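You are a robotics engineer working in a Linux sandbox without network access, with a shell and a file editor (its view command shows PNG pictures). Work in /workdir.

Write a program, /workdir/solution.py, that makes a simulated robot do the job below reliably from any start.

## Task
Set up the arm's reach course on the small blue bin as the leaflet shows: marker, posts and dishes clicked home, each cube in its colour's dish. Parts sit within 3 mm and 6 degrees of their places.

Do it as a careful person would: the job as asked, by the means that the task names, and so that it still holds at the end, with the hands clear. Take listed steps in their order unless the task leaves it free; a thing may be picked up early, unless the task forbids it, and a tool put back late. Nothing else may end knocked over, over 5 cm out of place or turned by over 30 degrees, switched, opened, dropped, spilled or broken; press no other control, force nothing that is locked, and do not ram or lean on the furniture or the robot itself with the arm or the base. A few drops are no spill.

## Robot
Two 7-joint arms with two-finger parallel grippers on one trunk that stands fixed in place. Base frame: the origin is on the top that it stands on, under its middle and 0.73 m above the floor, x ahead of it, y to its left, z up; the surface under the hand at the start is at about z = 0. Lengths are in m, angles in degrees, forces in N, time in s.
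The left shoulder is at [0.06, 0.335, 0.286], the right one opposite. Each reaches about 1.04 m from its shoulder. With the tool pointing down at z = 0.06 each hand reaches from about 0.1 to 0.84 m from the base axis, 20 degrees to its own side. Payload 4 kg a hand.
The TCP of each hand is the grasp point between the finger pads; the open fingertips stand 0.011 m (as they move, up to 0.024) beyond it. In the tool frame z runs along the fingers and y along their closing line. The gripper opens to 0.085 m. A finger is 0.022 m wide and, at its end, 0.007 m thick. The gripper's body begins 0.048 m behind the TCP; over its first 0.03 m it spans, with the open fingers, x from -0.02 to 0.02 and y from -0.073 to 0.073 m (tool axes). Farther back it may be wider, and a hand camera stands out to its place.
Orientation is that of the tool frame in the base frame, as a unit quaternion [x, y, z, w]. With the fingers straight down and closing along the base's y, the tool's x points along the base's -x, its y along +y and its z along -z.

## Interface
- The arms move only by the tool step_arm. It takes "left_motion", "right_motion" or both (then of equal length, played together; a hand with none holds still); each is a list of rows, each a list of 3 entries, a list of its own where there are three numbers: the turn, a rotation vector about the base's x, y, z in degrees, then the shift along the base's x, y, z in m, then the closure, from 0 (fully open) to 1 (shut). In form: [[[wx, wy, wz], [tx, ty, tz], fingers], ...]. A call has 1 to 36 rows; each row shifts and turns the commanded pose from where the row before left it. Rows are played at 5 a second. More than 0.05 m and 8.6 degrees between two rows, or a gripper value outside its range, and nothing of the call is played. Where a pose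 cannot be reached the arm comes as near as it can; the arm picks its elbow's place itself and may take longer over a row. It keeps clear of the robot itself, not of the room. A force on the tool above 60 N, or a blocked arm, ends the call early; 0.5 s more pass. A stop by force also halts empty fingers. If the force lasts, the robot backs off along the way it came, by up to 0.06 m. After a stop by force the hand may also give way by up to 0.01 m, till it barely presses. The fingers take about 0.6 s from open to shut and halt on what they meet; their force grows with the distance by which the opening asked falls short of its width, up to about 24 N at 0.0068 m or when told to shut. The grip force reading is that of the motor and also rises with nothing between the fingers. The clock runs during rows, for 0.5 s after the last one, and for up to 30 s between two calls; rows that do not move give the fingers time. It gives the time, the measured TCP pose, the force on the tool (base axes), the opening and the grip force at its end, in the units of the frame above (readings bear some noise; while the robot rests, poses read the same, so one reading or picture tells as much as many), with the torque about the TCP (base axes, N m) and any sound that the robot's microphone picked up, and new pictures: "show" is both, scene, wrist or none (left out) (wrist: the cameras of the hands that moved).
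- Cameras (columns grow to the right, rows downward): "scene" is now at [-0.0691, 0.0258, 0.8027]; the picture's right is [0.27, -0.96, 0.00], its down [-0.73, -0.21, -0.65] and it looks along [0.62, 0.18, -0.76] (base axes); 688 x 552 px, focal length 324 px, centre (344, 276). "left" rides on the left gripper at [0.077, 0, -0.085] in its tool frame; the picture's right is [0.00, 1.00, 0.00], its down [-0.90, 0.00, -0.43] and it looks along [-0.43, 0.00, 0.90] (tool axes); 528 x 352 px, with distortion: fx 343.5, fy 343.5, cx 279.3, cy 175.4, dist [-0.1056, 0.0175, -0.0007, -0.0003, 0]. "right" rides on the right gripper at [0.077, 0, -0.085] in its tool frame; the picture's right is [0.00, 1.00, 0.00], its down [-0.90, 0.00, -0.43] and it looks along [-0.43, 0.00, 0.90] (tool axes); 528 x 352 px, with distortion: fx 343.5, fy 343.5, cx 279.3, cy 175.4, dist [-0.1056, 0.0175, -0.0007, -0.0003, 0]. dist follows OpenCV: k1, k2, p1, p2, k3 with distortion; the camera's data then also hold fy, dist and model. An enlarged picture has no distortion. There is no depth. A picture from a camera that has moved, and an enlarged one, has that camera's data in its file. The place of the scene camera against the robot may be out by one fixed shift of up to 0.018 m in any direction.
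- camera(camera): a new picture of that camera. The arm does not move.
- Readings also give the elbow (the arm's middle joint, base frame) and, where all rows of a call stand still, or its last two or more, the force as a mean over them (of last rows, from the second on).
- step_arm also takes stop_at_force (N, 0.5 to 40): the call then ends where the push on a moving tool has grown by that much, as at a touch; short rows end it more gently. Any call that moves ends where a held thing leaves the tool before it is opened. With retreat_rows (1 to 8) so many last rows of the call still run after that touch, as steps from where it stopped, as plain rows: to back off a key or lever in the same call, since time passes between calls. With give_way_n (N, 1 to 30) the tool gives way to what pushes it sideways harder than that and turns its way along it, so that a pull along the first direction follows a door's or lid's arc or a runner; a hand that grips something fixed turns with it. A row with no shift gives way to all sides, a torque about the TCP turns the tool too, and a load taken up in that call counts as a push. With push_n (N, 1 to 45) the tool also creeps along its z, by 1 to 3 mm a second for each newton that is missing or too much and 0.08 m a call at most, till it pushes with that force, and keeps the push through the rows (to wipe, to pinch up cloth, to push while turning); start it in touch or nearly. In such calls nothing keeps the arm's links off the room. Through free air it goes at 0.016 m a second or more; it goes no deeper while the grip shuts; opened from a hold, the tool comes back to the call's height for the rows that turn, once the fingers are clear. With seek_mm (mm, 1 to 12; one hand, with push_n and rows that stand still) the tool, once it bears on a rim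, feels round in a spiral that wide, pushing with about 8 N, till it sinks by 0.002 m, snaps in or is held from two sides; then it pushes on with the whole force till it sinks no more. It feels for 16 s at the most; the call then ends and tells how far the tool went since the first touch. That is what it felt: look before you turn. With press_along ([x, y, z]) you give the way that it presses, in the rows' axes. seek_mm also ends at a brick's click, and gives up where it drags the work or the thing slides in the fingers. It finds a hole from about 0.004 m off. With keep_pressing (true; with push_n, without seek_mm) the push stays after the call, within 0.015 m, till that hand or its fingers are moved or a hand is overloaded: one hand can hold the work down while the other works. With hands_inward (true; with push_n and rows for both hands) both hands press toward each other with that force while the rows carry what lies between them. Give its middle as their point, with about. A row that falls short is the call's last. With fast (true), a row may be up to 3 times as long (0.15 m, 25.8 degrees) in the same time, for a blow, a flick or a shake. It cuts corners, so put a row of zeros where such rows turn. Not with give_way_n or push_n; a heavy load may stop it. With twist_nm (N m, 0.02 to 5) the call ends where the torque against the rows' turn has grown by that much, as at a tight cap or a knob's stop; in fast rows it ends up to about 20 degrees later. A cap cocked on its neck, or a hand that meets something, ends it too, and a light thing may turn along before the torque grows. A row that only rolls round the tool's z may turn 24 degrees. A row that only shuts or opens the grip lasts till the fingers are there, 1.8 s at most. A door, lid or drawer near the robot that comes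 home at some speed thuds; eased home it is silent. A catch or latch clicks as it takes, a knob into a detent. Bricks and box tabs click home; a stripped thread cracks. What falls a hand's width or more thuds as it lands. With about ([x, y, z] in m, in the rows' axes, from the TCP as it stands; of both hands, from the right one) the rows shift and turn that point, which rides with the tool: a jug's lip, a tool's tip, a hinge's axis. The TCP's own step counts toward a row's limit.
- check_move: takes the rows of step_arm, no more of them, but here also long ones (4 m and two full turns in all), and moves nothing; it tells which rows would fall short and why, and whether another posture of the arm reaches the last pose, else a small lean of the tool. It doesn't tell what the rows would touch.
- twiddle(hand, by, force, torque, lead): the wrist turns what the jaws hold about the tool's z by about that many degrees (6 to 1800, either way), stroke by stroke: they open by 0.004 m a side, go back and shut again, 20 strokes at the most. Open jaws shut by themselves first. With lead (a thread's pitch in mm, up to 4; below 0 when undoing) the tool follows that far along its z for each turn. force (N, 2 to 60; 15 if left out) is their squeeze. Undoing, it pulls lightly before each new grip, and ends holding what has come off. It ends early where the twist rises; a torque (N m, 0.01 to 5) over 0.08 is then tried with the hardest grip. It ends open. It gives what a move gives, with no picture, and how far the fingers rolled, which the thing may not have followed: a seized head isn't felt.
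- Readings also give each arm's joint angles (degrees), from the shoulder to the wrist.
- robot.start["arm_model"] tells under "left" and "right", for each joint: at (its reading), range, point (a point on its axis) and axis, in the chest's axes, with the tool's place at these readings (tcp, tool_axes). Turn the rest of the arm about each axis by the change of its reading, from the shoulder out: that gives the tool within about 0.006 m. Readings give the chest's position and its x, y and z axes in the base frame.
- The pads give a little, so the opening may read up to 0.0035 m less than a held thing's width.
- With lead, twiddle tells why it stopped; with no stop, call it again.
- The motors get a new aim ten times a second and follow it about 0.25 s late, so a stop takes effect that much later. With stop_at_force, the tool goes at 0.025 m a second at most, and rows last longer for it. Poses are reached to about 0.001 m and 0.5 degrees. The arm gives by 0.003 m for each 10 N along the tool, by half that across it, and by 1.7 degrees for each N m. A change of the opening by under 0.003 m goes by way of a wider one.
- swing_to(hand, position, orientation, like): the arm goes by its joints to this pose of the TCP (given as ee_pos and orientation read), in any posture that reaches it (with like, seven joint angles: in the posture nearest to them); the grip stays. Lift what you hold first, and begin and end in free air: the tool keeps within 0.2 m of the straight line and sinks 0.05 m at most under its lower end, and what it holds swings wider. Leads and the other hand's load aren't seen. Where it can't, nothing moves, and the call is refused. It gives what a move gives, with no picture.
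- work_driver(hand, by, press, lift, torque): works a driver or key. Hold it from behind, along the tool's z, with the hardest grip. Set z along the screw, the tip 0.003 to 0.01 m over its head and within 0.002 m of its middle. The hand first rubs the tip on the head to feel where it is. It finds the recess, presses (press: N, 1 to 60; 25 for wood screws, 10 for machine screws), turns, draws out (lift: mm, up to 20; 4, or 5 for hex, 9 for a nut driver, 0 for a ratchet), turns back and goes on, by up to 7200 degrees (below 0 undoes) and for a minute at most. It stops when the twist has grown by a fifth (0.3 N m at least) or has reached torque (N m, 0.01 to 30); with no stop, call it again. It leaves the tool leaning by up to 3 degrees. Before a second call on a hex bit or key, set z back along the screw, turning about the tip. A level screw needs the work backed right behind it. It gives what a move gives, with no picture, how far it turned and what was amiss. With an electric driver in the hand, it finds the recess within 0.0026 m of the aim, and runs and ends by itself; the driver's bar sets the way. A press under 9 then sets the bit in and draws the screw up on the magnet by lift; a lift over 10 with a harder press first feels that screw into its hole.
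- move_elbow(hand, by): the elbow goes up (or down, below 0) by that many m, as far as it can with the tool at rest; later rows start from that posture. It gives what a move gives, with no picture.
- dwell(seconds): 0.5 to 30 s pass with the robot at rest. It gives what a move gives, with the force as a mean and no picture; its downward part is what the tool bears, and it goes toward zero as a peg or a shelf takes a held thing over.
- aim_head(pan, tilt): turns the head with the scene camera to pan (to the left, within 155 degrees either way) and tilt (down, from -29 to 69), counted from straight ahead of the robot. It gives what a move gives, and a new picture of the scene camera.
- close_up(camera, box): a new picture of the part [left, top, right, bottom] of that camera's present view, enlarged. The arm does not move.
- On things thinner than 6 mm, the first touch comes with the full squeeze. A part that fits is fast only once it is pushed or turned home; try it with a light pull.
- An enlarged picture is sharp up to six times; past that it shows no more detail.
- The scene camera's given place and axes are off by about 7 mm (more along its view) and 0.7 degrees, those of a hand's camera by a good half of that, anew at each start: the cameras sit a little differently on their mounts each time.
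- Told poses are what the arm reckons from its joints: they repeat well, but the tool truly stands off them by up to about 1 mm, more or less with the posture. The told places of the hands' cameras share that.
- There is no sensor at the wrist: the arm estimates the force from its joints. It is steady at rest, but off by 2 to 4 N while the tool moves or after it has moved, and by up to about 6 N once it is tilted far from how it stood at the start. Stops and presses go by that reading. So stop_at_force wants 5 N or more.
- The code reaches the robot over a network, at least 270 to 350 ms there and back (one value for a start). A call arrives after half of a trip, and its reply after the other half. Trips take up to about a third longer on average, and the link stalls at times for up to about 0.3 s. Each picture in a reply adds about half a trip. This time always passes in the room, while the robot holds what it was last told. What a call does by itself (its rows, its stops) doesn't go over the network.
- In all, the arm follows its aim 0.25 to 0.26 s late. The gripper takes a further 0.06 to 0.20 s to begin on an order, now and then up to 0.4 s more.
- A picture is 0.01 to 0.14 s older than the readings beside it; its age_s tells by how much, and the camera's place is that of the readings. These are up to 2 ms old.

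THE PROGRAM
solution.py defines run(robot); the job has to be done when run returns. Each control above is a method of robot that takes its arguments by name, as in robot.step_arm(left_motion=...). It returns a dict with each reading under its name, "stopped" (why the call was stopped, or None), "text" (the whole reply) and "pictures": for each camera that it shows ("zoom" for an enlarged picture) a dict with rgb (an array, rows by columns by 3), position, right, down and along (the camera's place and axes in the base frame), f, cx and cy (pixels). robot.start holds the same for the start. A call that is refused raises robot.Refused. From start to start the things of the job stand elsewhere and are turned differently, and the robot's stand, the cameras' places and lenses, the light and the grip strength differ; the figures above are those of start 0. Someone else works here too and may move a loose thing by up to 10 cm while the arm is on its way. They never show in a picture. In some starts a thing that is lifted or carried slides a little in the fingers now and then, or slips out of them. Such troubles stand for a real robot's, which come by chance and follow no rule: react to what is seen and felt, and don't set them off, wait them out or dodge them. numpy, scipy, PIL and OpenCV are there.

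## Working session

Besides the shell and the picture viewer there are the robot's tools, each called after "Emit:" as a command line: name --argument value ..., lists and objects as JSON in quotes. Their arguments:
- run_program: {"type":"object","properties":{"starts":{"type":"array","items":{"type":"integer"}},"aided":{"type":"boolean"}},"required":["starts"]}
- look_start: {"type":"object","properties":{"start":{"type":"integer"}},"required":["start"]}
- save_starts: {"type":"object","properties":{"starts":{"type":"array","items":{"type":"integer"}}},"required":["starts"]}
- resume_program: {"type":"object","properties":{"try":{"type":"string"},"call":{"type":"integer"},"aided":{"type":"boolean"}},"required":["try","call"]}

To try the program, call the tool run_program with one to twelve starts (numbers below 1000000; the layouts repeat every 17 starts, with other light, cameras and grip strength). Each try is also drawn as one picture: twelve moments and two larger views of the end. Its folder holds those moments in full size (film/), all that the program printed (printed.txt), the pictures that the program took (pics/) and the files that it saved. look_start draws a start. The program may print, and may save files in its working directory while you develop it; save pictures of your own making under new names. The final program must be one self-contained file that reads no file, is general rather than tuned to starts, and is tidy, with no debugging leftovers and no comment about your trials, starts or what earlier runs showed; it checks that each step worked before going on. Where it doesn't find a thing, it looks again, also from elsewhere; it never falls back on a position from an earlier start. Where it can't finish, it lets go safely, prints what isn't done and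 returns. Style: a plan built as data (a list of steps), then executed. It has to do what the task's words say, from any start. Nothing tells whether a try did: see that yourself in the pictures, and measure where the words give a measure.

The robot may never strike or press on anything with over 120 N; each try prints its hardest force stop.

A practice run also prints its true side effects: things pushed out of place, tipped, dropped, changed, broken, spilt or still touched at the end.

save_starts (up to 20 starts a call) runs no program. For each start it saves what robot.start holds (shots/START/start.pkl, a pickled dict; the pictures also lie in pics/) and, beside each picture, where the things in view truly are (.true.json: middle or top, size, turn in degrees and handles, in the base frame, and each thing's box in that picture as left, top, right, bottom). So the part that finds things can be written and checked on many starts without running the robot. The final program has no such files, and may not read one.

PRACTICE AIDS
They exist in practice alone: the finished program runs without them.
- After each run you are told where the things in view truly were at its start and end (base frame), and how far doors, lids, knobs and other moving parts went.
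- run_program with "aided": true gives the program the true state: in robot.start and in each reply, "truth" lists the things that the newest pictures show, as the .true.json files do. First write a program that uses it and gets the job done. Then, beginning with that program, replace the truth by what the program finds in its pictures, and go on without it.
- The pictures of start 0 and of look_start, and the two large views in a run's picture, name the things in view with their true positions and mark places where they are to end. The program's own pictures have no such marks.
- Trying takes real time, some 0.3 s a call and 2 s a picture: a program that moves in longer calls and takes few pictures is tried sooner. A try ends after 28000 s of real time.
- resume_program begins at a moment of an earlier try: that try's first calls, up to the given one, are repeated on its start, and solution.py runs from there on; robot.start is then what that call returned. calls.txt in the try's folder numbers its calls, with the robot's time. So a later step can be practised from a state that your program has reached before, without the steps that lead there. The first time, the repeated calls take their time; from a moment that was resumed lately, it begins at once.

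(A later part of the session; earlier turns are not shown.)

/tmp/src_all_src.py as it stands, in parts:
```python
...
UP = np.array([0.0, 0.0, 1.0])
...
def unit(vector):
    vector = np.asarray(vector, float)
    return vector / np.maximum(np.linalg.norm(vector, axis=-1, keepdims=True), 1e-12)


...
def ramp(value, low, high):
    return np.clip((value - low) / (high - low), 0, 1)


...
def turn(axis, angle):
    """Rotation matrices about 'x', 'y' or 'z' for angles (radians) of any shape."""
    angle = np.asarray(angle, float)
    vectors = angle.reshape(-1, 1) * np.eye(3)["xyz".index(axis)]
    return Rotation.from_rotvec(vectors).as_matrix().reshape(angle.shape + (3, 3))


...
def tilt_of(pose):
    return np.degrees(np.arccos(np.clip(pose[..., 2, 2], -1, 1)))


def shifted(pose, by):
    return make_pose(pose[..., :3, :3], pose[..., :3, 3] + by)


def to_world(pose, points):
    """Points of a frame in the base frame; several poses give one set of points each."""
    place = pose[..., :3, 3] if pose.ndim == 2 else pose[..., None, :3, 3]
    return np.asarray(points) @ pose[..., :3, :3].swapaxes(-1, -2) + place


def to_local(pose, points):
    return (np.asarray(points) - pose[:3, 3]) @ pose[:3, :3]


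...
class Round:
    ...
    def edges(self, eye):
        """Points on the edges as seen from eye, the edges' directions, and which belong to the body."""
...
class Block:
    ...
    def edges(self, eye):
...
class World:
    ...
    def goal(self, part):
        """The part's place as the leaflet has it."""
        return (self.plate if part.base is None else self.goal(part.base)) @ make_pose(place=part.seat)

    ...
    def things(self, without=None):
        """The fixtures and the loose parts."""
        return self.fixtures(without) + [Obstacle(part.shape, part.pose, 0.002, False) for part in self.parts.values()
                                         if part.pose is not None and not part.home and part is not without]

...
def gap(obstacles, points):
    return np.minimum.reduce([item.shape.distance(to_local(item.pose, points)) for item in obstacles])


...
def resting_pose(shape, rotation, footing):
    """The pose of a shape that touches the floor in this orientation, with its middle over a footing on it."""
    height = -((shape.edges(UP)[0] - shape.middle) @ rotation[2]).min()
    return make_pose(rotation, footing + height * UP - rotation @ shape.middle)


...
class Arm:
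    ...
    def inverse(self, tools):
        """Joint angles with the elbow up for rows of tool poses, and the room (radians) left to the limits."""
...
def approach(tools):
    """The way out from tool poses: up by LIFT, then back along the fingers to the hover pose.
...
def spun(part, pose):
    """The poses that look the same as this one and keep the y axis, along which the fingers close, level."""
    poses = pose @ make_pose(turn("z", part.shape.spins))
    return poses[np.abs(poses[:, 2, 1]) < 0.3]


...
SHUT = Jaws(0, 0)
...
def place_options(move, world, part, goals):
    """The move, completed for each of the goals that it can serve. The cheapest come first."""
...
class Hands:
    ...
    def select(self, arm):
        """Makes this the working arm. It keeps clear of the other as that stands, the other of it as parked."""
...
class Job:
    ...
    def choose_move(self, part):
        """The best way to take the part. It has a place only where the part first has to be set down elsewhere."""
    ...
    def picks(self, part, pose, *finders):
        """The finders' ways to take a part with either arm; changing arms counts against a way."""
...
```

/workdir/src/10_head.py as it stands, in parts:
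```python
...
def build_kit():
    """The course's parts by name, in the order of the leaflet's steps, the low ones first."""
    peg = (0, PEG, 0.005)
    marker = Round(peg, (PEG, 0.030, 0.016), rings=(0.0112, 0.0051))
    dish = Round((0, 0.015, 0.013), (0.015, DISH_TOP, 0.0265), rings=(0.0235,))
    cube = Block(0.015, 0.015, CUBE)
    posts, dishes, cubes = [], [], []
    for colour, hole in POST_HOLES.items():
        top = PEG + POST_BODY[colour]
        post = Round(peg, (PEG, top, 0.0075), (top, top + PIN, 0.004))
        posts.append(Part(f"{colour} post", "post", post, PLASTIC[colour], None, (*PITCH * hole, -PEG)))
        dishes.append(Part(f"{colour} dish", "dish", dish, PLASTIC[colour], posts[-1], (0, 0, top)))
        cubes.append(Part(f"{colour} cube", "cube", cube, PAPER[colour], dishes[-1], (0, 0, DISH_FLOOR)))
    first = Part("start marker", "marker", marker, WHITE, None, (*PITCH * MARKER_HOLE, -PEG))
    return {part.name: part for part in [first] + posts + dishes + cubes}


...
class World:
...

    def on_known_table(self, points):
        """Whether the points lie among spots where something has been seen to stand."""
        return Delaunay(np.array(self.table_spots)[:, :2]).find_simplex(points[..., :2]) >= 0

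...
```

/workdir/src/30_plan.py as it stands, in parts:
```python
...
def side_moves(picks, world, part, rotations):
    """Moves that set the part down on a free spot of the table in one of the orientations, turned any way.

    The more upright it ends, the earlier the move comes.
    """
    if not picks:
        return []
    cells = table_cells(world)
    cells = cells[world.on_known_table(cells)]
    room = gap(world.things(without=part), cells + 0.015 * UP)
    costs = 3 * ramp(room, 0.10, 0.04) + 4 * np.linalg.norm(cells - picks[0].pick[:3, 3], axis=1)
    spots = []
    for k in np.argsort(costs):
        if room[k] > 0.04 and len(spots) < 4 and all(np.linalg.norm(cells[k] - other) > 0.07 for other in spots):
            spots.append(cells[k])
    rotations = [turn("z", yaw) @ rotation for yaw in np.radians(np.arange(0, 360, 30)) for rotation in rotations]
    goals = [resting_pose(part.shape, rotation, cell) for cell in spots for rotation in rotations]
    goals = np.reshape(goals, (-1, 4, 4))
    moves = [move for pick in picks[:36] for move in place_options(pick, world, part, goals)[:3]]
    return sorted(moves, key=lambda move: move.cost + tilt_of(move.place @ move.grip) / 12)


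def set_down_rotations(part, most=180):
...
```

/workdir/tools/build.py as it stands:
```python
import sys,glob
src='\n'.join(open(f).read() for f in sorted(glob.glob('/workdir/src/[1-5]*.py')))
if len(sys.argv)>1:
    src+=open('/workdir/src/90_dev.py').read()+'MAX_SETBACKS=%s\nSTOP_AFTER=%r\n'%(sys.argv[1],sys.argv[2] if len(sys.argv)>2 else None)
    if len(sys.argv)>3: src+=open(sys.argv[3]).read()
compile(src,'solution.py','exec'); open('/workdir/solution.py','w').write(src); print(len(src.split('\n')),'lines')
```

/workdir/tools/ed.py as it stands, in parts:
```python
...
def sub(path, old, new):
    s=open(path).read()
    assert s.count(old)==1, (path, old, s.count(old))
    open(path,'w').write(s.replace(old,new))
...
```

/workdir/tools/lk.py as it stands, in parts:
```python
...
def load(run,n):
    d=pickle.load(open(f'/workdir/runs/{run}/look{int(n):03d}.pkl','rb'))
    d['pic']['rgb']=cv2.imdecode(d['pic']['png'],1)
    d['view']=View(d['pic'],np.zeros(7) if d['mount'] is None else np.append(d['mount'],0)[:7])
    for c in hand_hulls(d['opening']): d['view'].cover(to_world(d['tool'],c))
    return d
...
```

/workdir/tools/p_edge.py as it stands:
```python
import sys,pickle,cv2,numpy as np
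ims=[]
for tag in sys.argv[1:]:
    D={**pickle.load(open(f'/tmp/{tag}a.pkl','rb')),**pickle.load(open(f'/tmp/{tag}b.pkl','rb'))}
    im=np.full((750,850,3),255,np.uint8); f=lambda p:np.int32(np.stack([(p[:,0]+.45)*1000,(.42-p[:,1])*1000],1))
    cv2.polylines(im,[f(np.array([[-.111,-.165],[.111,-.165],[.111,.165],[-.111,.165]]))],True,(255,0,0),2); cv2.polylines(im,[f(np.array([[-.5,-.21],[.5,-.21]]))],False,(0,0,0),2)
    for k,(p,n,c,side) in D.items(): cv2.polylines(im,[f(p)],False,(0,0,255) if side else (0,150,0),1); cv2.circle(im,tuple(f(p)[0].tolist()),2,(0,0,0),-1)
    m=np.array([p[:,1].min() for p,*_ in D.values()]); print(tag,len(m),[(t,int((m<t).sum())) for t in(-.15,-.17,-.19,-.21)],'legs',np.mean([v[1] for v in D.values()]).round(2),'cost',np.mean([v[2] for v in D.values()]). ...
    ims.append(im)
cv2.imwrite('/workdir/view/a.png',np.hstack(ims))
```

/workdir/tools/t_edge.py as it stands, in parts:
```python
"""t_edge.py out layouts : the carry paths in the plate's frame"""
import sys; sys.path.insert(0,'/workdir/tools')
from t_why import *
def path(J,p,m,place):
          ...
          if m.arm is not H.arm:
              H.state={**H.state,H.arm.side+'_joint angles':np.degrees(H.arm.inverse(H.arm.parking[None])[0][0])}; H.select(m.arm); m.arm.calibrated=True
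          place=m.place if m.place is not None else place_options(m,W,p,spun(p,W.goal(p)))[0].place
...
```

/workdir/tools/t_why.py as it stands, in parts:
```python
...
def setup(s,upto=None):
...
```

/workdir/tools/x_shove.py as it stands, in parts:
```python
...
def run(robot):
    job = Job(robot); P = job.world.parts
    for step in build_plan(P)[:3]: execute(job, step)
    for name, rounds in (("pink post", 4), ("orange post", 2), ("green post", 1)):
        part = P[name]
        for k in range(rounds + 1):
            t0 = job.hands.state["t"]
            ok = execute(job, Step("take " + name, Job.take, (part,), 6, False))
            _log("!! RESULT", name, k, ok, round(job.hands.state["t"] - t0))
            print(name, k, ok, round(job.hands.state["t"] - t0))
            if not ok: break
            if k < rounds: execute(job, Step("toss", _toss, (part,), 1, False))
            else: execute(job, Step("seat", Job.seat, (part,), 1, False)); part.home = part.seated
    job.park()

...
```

View /workdir/runs/027_start311/film.png

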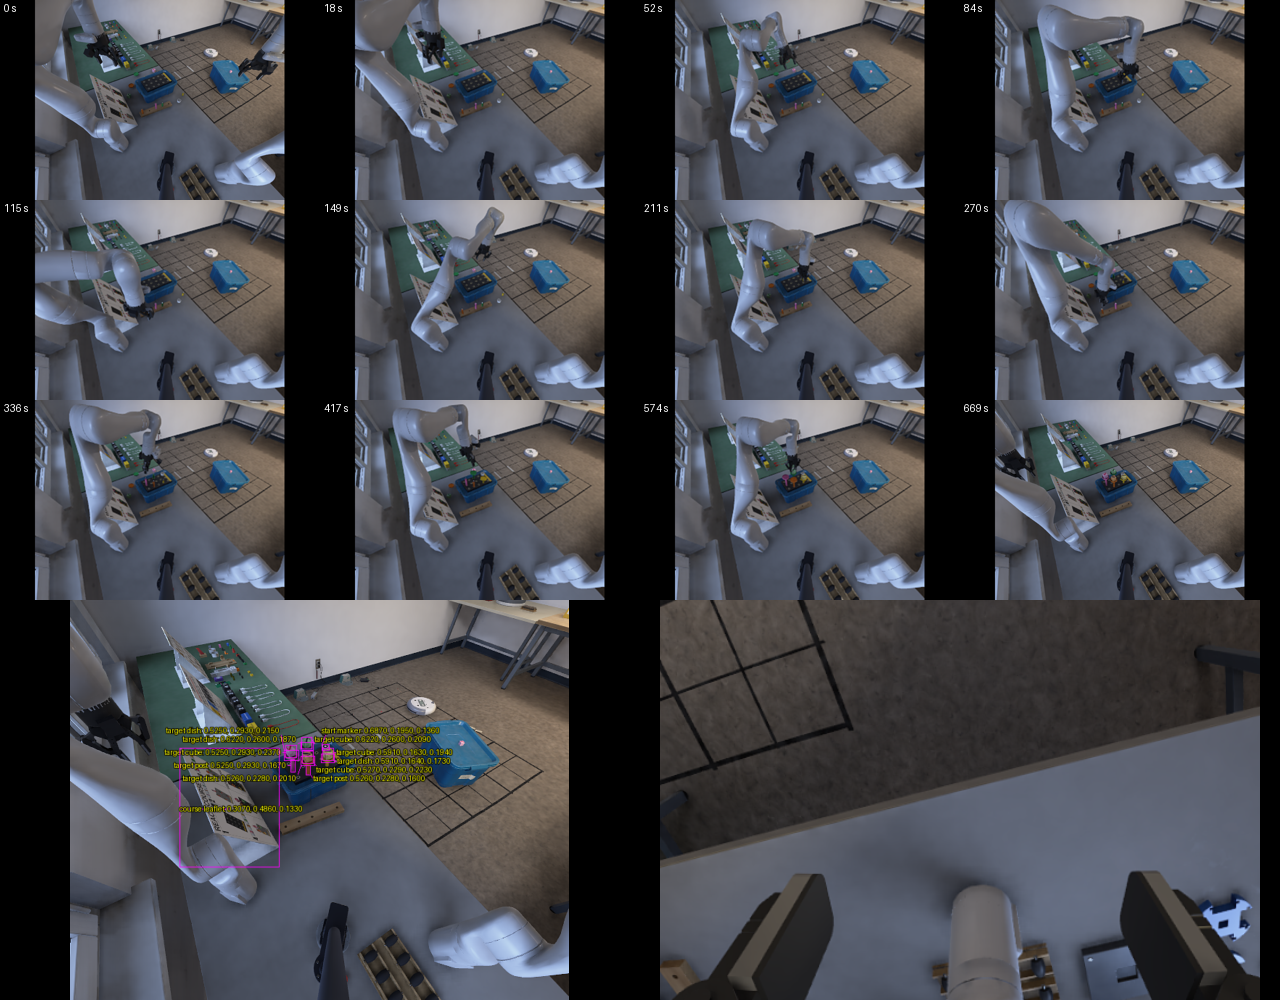

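```bash
cd /workdir && cat > tools/t_edge2.py <<'E'
"""t_edge2.py out layouts : paths of the moves that right a fallen part"""
import sys; sys.path.insert(0,'/workdir/tools')
from t_edge import *
out={}
for s in map(int,sys.argv[2:]):
  rng=np.random.default_rng(s); o='%d:'%s; t0=time.time()
  for case,(name,tilt) in enumerate((('green dish',180),('yellow dish',47),('pink dish',180),('orange post',90),('start marker',90))):
    J,k=setup(s,name); W=J.world; H=J.hands; p=W.parts[name]
    if p.pose is None: continue
    W.table_spots += [*to_world(W.plate, [(x * 0.08, y * 0.14, 0) for x in (-1, 1) for y in (-1, 1)]), *(arm.shoulder for arm in H.arms)]
    for tr in range(200):
        c=p.middle+np.append(rng.normal(0,0.07,2),0); c[2]=0; l=to_local(W.plate,c)
        pose=resting_pose(p.shape,turn('z',rng.uniform(0,6.3))@turn('y',np.radians(tilt)),c)
        if l[1]>-0.18 and l[0]<0.33 and gap(W.things(without=p),to_world(pose,p.shape.edges(UP)[0])).min()>0.012: break
    p.pose=pose; p.score=.9; p.attempts=2; o+=' |'
    for rep in range(5):
          try: m=J.choose_move(p)
          except Setback as e: o+=' !!'; break
          if m.jaws==SHUT: d=(m.place-m.pick)[:3,3]; p.pose=shifted(p.pose,d-0.009*unit(d)); o+=' shove'; continue
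          if m.arm is not H.arm:
              H.state={**H.state,H.arm.side+'_joint angles':np.degrees(H.arm.inverse(H.arm.parking[None])[0][0])}; H.select(m.arm); m.arm.calibrated=True
          place=m.place if m.place is not None else place_options(m,W,p,spun(p,W.goal(p)))[0].place
          pts,q,n=path(J,p,m,place)
          H.state={**H.state,m.arm.side+'_joint angles':np.degrees(q)}
          if pts is None: o+=' X'
          else: out[s,case,rep]=(pts,n,m.cost,m.place is not None); o+=' %s%.0f'%('S' if m.place is not None else 'h',pts[:,1].min()*100)
          if m.place is None: break
          pose=m.place@m.grip; t=tilt_of(pose)
          if p.kind=='dish' and t>30:
              z=pose[:3,2]; c=to_world(pose,p.shape.middle); c[2]=0
              pose=resting_pose(p.shape,turn('z',np.arctan2(z[1],z[0]))@turn('y',np.radians(47 if t<120 else 180)),c)
          p.pose=pose
  print(o,'%.0fs'%(time.time()-t0),flush=True)
pickle.dump(out,open(sys.argv[1],'wb'))
E
cat >> tools/p_edge.py <<'E'
for tag in sys.argv[1:]:
    D={**pickle.load(open(f'/tmp/{tag}a.pkl','rb')),**pickle.load(open(f'/tmp/{tag}b.pkl','rb'))}; e=[]
    for p,*_ in D.values():
        r=np.exp(-np.maximum(p[:,1]+0.21,0)/(0.03+0.25*p[:,2])); e.append(0.35*r[1:6].mean()+0.55*r[6:-6].mean()+0.1*r[-6:].mean())
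    print(tag,'exposure sum %.2f mean %.3f'%(np.sum(e),np.mean(e)))
E
export OMP_NUM_THREADS=1; SRC=src_v10 python3 tools/t_edge2.py /tmp/f0a.pkl 0 1 2 3 4 5 6 7 8 > /tmp/o1 2>&1 & sleep 1; SRC=src_v10 python3 tools/t_edge2.py /tmp/f0b.pkl 9 10 11 12 13 14 15 16 > /tmp/o2 2>&1; wait; cat /tmp/o1 /tmp/o2; python3 tools/p_edge.py e0 f0
```

```text
0: | S-1 S-3 h-3 | S-5 h-5 | S-4 S-11 h-12 | S13 h3 | S-5 h-14 8s
1: | S2 S11 h0 | S12 h-5 | S5 S-8 h-9 | S7 S3 h2 | S-16 h-13 14s
2: | S17 S17 h0 | S-3 h-4 | S-1 S-3 h-3 | S12 h2 | S-5 h-12 9s
3: | S-1 S9 S11 h-1 | S-10 S12 h-6 | S-23 S-21 h-19 | S-1 S9 S9 h3 | S0 h-10 25s
4: | S1 S-5 h-6 | S-10 h-6 | S-1 S-12 h-4 | S-10 S-8 h-8 | S-3 S1 h-12 19s
5: | S-3 S-2 h-4 | S-18 h-15 | S-10 S-9 h-9 | S0 h2 | S-12 h-12 16s
6: | S10 S21 h-1 | S17 h-5 | S13 S17 h8 | S0 S-1 h-1 | S-12 h-14 13s
7: | S2 S-1 h-0 | S18 h-5 | S-3 S1 h0 | S9 h2 | S-2 h-13 8s
8: | S-3 S-7 S-6 h-11 | S-11 h-7 | S2 S13 h8 | S12 h3 | S16 h-10 21s
9: | S-0 S18 h-2 | S-18 h-9 | S-11 S-9 h-9 | S8 h3 | S-19 h-15 17s
10: | S25 S23 h0 | S-25 h-13 | S-10 S-11 h-12 | S9 h2 | S-16 h-17 11s
11: | S9 S7 h-2 | S-14 h-7 | S-4 S-6 h-6 | S7 h2 | S10 h-10 14s
12: | S-1 S-3 h-3 | S-10 h-6 | S2 S-1 h0 | S13 h3 | S-16 h-9 10s
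13: | S-1 S11 h-3 | S15 h-4 | S-7 S-8 h-9 | S-3 h-2 | S-3 h-12 12s
14: | S4 S4 S-3 h-9 | S-12 h-7 | S-7 S-6 h-6 | S7 S9 h2 | S-17 S-8 h-12 24s
15: | S25 S22 h0 | S5 S7 h-5 | S-13 S-15 S3 h6 | S9 h4 | S-13 h-15 15s
16: | S0 S6 h-1 | S-16 h-7 | S-4 S12 h6 | S18 S-3 h2 | S-27 S-18 h-16 25s
e0 227 [(-0.15, 18), (-0.17, 11), (-0.19, 4), (-0.21, 3)] legs 1.53 cost 0.94 side 8 top 0.298
f0 220 [(-0.15, 18), (-0.17, 10), (-0.19, 6), (-0.21, 4)] legs 1.7 cost 3.66 side 135 top 0.225
e0 exposure sum 23.87 mean 0.105
f0 exposure sum 16.75 mean 0.076
```

View /workdir/view/a.png

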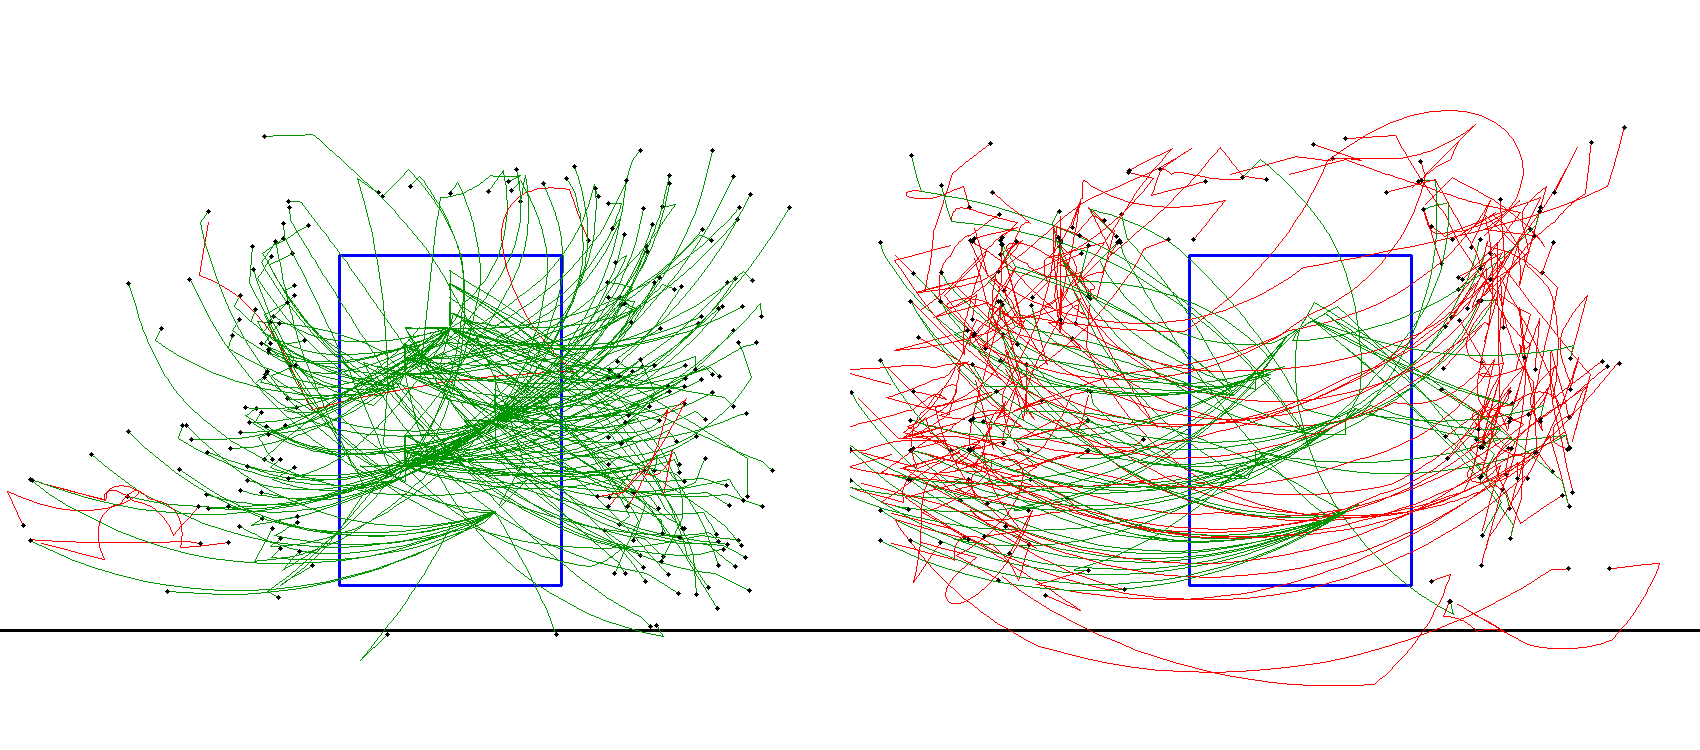

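```bash
cd /workdir && cat tools/ed.py; cat > /tmp/ed1.py <<'E'
import sys; sys.path.insert(0,'/workdir/tools')
from ed import *
sub(H,'''    def on_known_table(self, points):''','''    def exposure(self, points):
        """From 0 to 1: how near the points are to the table's open edge, over which a part that falls may roll."""
        return ramp(to_local(self.plate, points)[..., 1], 0.05, -0.25) ** 2

    def on_known_table(self, points):''')
sub(P,'''    The more upright it ends, the earlier the move comes.
''','''    The more upright it ends and the farther it keeps from the table's edge, the earlier the move comes.
''')
sub(P,'''    costs = 3 * ramp(room, 0.10, 0.04) + 4 * np.linalg.norm(cells - picks[0].pick[:3, 3], axis=1)
''','''    costs = (3 * ramp(room, 0.10, 0.04) + 4 * np.linalg.norm(cells - picks[0].pick[:3, 3], axis=1)
             + 6 * world.exposure(cells))
''')
sub(P,'''    return sorted(moves, key=lambda move: move.cost + tilt_of(move.place @ move.grip) / 12)
''','''    return sorted(moves, key=lambda move: move.cost + tilt_of(move.place @ move.grip) / 12
                  + 6 * world.exposure(approach(np.array([move.pick, move.place]))[:, -1, :3, 3]).sum())
''')
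E
python3 /tmp/ed1.py; export OMP_NUM_THREADS=1; python3 tools/t_edge2.py /tmp/f1a.pkl 0 1 2 3 4 5 6 7 8 > /tmp/o1 2>&1 & sleep 1; python3 tools/t_edge2.py /tmp/f1b.pkl 9 10 11 12 13 14 15 16 > /tmp/o2 2>&1; wait; cat /tmp/o1 /tmp/o2; python3 tools/p_edge.py f0 f1
```

```text
H,S,P,M,J,D=[f'/workdir/src/{n}.py' for n in('10_head','20_see','30_plan','40_move','50_job','90_dev')]
def sub(path, old, new):
    s=open(path).read()
    assert s.count(old)==1, (path, old, s.count(old))
    open(path,'w').write(s.replace(old,new))
def span(path, first, after, new):
    s=open(path).read()
    assert s.count(first)==1, (first, s.count(first))
    a=s.index(first); b=s.index(after,a+1) if after else len(s)
    open(path,'w').write(s[:a]+new+s[b:])
0: | S-2 S3 h-7 | S-5 h-5 | S1 S9 h2 | S13 h3 | S-3 h-13 20s
1: | S2 S11 h0 | S12 h-5 | S5 S2 h3 | S7 S3 h2 | S-16 h-11 16s
2: | S17 S19 h0 | S-7 h-5 | S14 S19 h6 | S12 h2 | S0 h-12 11s
3: | S-14 S5 S8 h-0 | S-9 S4 h-6 | S-20 S12 h8 | S4 S9 S9 h3 | S1 h-9 31s
4: | S9 S6 h-4 | S-6 h-5 | S-1 S-5 h-6 | S-9 S4 h-0 | S-3 S4 h-11 19s
5: | S1 S1 h-4 | S-12 h-5 | S-4 S3 h-1 | S18 h2 | S-12 h-11 19s
6: | S13 S21 h-1 | S17 h-5 | S13 S17 h8 | S8 S3 h1 | S-12 h-13 15s
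7: | S2 S-1 h-0 | S18 h-5 | S-12 S2 h-2 | S9 h2 | S1 h-12 14s
8: | S2 S12 S11 h-1 | S-5 h-6 | S-3 S21 h6 | S12 h3 | S16 h-10 18s
9: | S-0 S18 h-2 | S-6 h-6 | S-4 S-6 h3 | S8 h3 | S-19 h-14 12s
10: | S25 S23 h0 | S-24 h-6 | S-10 S13 h9 | S9 h2 | S-16 h-13 14s
11: | S9 S7 h-2 | S-13 h-5 | S-4 S-6 h-6 | S7 h2 | S10 h-10 14s
12: | S23 S24 h0 | S-9 h-6 | S5 S3 h3 | S13 h3 | S-14 h-12 10s
13: | S3 S11 h-3 | S15 h-4 | S-7 S-8 h-9 | S-3 h-2 | S4 h-11 13s
14: | S8 S4 S2 h-5 | S-9 h-6 | S-6 S3 h1 | S7 S9 h2 | S-17 S3 h-12 25s
15: | S25 S22 h0 | S5 S7 h-5 | S6 S6 h9 | S9 h4 | S-13 h-13 15s
16: | S0 S6 h-1 | S-16 h-7 | S-5 S3 h-3 | S18 S9 h2 | S-17 S4 h-11 27s
f0 220 [(-0.15, 18), (-0.17, 10), (-0.19, 6), (-0.21, 4)] legs 1.7 cost 3.66 side 135 top 0.225
f1 219 [(-0.15, 8), (-0.17, 4), (-0.19, 3), (-0.21, 1)] legs 1.68 cost 3.69 side 134 top 0.226
f0 exposure sum 16.75 mean 0.076
f1 exposure sum 10.38 mean 0.047
```

View /workdir/view/a.png

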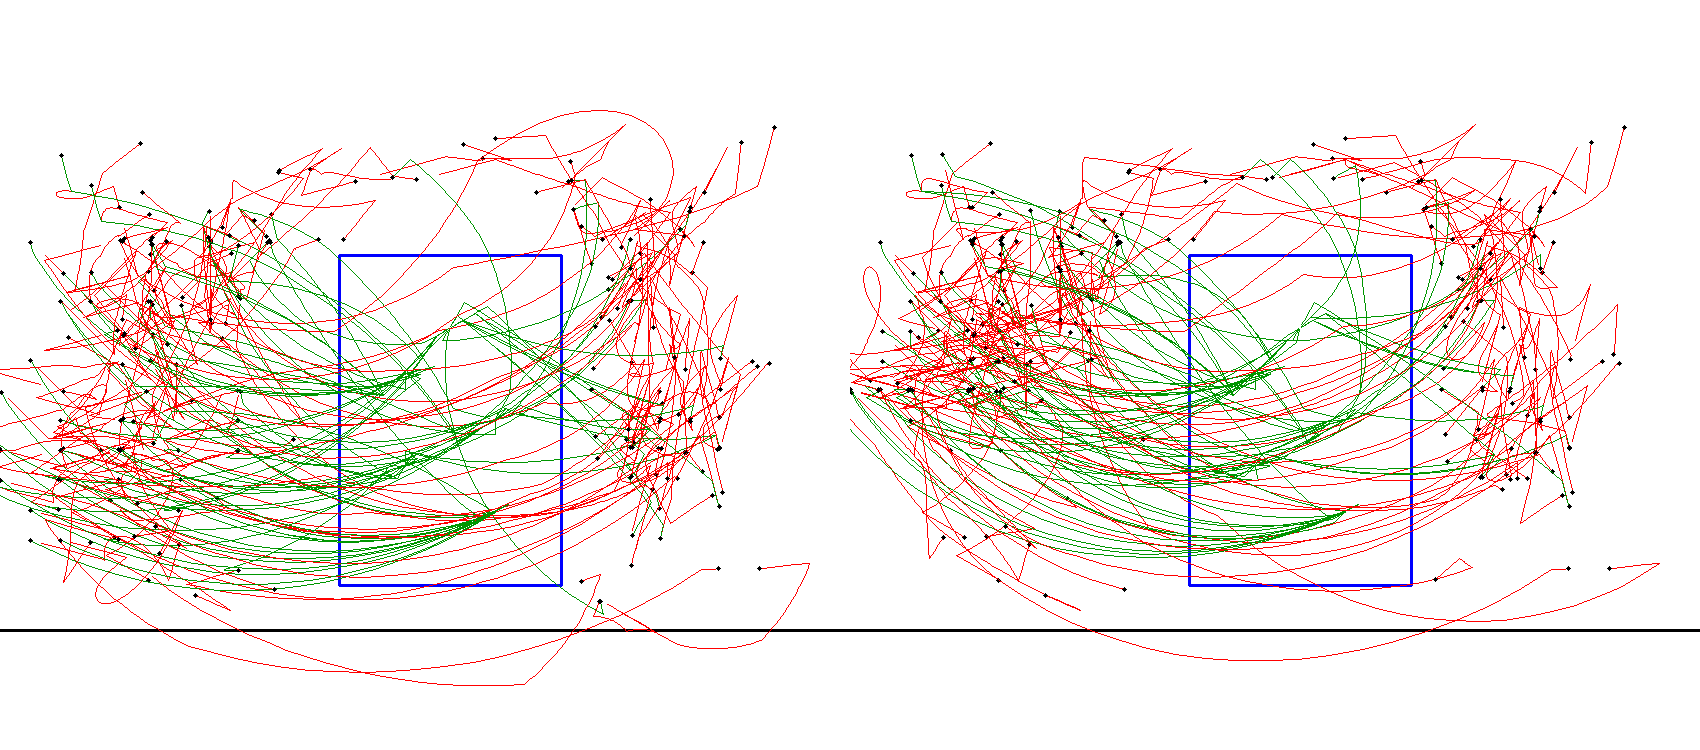

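```bash
cd /workdir && export OMP_NUM_THREADS=1; python3 tools/t_edge.py /tmp/e1a.pkl 0 1 2 3 4 5 6 7 8 > /tmp/o1 2>&1 & sleep 1; cd /workdir; OMP_NUM_THREADS=1 python3 tools/t_edge.py /tmp/e1b.pkl 9 10 11 12 13 14 15 16 > /tmp/o2 2>&1; wait; cat /tmp/o1 /tmp/o2; python3 tools/p_edge.py e0 e1; python3 - <<'E'
import pickle
for tag in ('e0','e1'):
    D={**pickle.load(open(f'/tmp/{tag}a.pkl','rb')),**pickle.load(open(f'/tmp/{tag}b.pkl','rb'))}
    print(tag)
    for k,(p,n,c,side) in D.items():
        if side or k[2]: print('  ',k,'side' if side else 'home',round(c,1),p[0,:2].round(2),p[-1,:2].round(2),n)
E
export OMP_NUM_THREADS=1; SRC=src_v10 python3 tools/t_chain.py "[0,5,12]" pink > /tmp/o1 2>&1 & sleep 1; python3 tools/t_chain.py "[0,5,12]" pink > /tmp/o2 2>&1; wait; cat /tmp/o1 /tmp/o2
```

```text
0: yp -15>-17(z15) gc -19>-19(z4) 7s
1: sm -21>-24(z15) pc -17>-17(z4) 5s
2: 6s
3: od -21>-22(z13) 18s
4: od -15>-15(z3) pc -17>-17(z4) 7s
5: yp -18>-18(z4) 6s
6: sm -17>-17(z16) 7s
7: od -21>-21(z3) 5s
8: od -15>-15(z3) 6s
9: od -15>-15(z3) 7s
10: 9s
11: pc -17>-17(z4) 5s
12: yp -13>-15(z16) 6s
13: 10s
14: od -17>-17(z3) 13s
15: od -16>-16(z3) 6s
16: sm -21>-21(z14) 9s
e0 227 [(-0.15, 18), (-0.17, 11), (-0.19, 4), (-0.21, 3)] legs 1.53 cost 0.94 side 8 top 0.298
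e1 227 [(-0.15, 17), (-0.17, 10), (-0.19, 4), (-0.21, 3)] legs 1.53 cost 0.95 side 8 top 0.298
e0 exposure sum 23.87 mean 0.105
e1 exposure sum 23.14 mean 0.102
e0
   (3, 'yellow cube', 0) side 5.5 [0.14 0.18] [-0.24  0.2 ] 4
   (3, 'yellow cube', 1) home 0.5 [-0.24  0.21] [-0.04 -0.05] 1
   (10, 'start marker', 0) side 6.9 [-0.25 -0.12] [-0.42 -0.12] 1
   (10, 'start marker', 1) side 3.8 [-0.43 -0.11] [-0.41 -0.12] 2
   (10, 'start marker', 2) home 1.1 [-0.42 -0.12] [ 0.04 -0.09] 1
   (13, 'green cube', 0) side 3.2 [ 0.16 -0.09] [ 0.21 -0.07] 1
   (13, 'green cube', 1) home 0.6 [ 0.21 -0.09] [0.05 0.  ] 1
   (14, 'start marker', 0) side 4.6 [-0.25 -0.09] [-0.41 -0.06] 2
   (14, 'start marker', 1) home 1.1 [-0.42 -0.06] [ 0.05 -0.09] 1
   (14, 'yellow post', 0) side 3.4 [-0.22 -0.12] [-0.4  -0.07] 2
   (14, 'yellow post', 1) home 0.5 [-0.42 -0.06] [-0.04 -0.05] 1
   (14, 'orange cube', 0) side 2.3 [ 0.18 -0.09] [0.21 0.  ] 1
   (14, 'orange cube', 1) home 0.7 [ 0.21 -0.  ] [-0.04  0.05] 2
   (16, 'pink cube', 0) side 2.5 [ 0.15 -0.08] [0.22 0.  ] 1
   (16, 'pink cube', 1) home 0.3 [ 0.21 -0.  ] [0.   0.09] 1
e1
   (3, 'yellow cube', 0) side 5.5 [0.14 0.18] [-0.24  0.2 ] 4
   (3, 'yellow cube', 1) home 0.5 [-0.24  0.21] [-0.04 -0.05] 1
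   (10, 'start marker', 0) side 7.2 [-0.25 -0.12] [-0.45  0.03] 1
   (10, 'start marker', 1) side 4.0 [-0.46  0.02] [-0.44  0.02] 2
   (10, 'start marker', 2) home 1.6 [-0.45  0.03] [ 0.05 -0.09] 1
   (13, 'green cube', 0) side 3.2 [ 0.16 -0.09] [0.27 0.01] 1
   (13, 'green cube', 1) home 0.6 [0.27 0.  ] [0.05 0.  ] 1
   (14, 'start marker', 0) side 4.8 [-0.25 -0.09] [-0.41  0.03] 2
   (14, 'start marker', 1) home 1.2 [-0.42  0.03] [ 0.05 -0.09] 1
   (14, 'yellow post', 0) side 3.5 [-0.22 -0.12] [-0.4   0.02] 2
   (14, 'yellow post', 1) home 0.5 [-0.42  0.03] [-0.04 -0.04] 1
   (14, 'orange cube', 0) side 2.2 [ 0.18 -0.08] [0.22 0.04] 1
   (14, 'orange cube', 1) home 0.7 [0.21 0.03] [-0.04  0.05] 2
   (16, 'pink cube', 0) side 2.5 [ 0.15 -0.07] [0.22 0.04] 1
   (16, 'pink cube', 1) home 0.5 [0.21 0.03] [0.   0.09] 1
0 pink -0.182 S(0,-11|8)S(0,-3|6)r11 S(0,-19|2)r10 S(0,23|2)r11 r9 r10 28s
Traceback (most recent call last):
  File "/workdir/tools/t_chain.py", line 21, in <module>
    pose=rolled(W,p,ang+180*rng.integers(2),y,dirn)
  File "/workdir/tools/t_chain.py", line 6, in rolled
    hx=to_local(W.plate,W.holder.pose[:3,3])[0]; sg=np.sign(hx); x=sg*(abs(hx)-0.024+0.09)/2; last=None
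                        ~~~~~~~~~~~~~^^^^^^
TypeError: 'NoneType' object is not subscriptable
0 pink -0.182 S(0,-11|8)S(0,-3|6)r12 S(0,-19|2)r10 S(0,23|2)r11 r10 r9 31s
Traceback (most recent call last):
  File "/workdir/tools/t_chain.py", line 21, in <module>
    pose=rolled(W,p,ang+180*rng.integers(2),y,dirn)
  File "/workdir/tools/t_chain.py", line 6, in rolled
    hx=to_local(W.plate,W.holder.pose[:3,3])[0]; sg=np.sign(hx); x=sg*(abs(hx)-0.024+0.09)/2; last=None
                        ~~~~~~~~~~~~~^^^^^^
TypeError: 'NoneType' object is not subscriptable
```

```bash
cd /workdir && python3 tools/build.py && python3 tools/unused.py; awk 'length>120' solution.py; diff view/solution_v10.py solution.py; cp solution.py view/solution_v11.py; rm -rf src_v11; cp -r src src_v11
```

```text
2235 lines
unused def run
edges unused local eye
399a400,403
>     def exposure(self, points):
>         """From 0 to 1: how near the points are to the table's open edge, over which a part that falls may roll."""
>         return ramp(to_local(self.plate, points)[..., 1], 0.05, -0.25) ** 2
> 
1378c1382
<     The more upright it ends, the earlier the move comes.
---
>     The more upright it ends and the farther it keeps from the table's edge, the earlier the move comes.
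1385c1389,1390
<     costs = 3 * ramp(room, 0.10, 0.04) + 4 * np.linalg.norm(cells - picks[0].pick[:3, 3], axis=1)
---
>     costs = (3 * ramp(room, 0.10, 0.04) + 4 * np.linalg.norm(cells - picks[0].pick[:3, 3], axis=1)
>              + 6 * world.exposure(cells))
1394c1399,1400
<     return sorted(moves, key=lambda move: move.cost + tilt_of(move.place @ move.grip) / 12)
---
>     return sorted(moves, key=lambda move: move.cost + tilt_of(move.place @ move.grip) / 12
>                   + 6 * world.exposure(approach(np.array([move.pick, move.place]))[:, -1, :3, 3]).sum())
```

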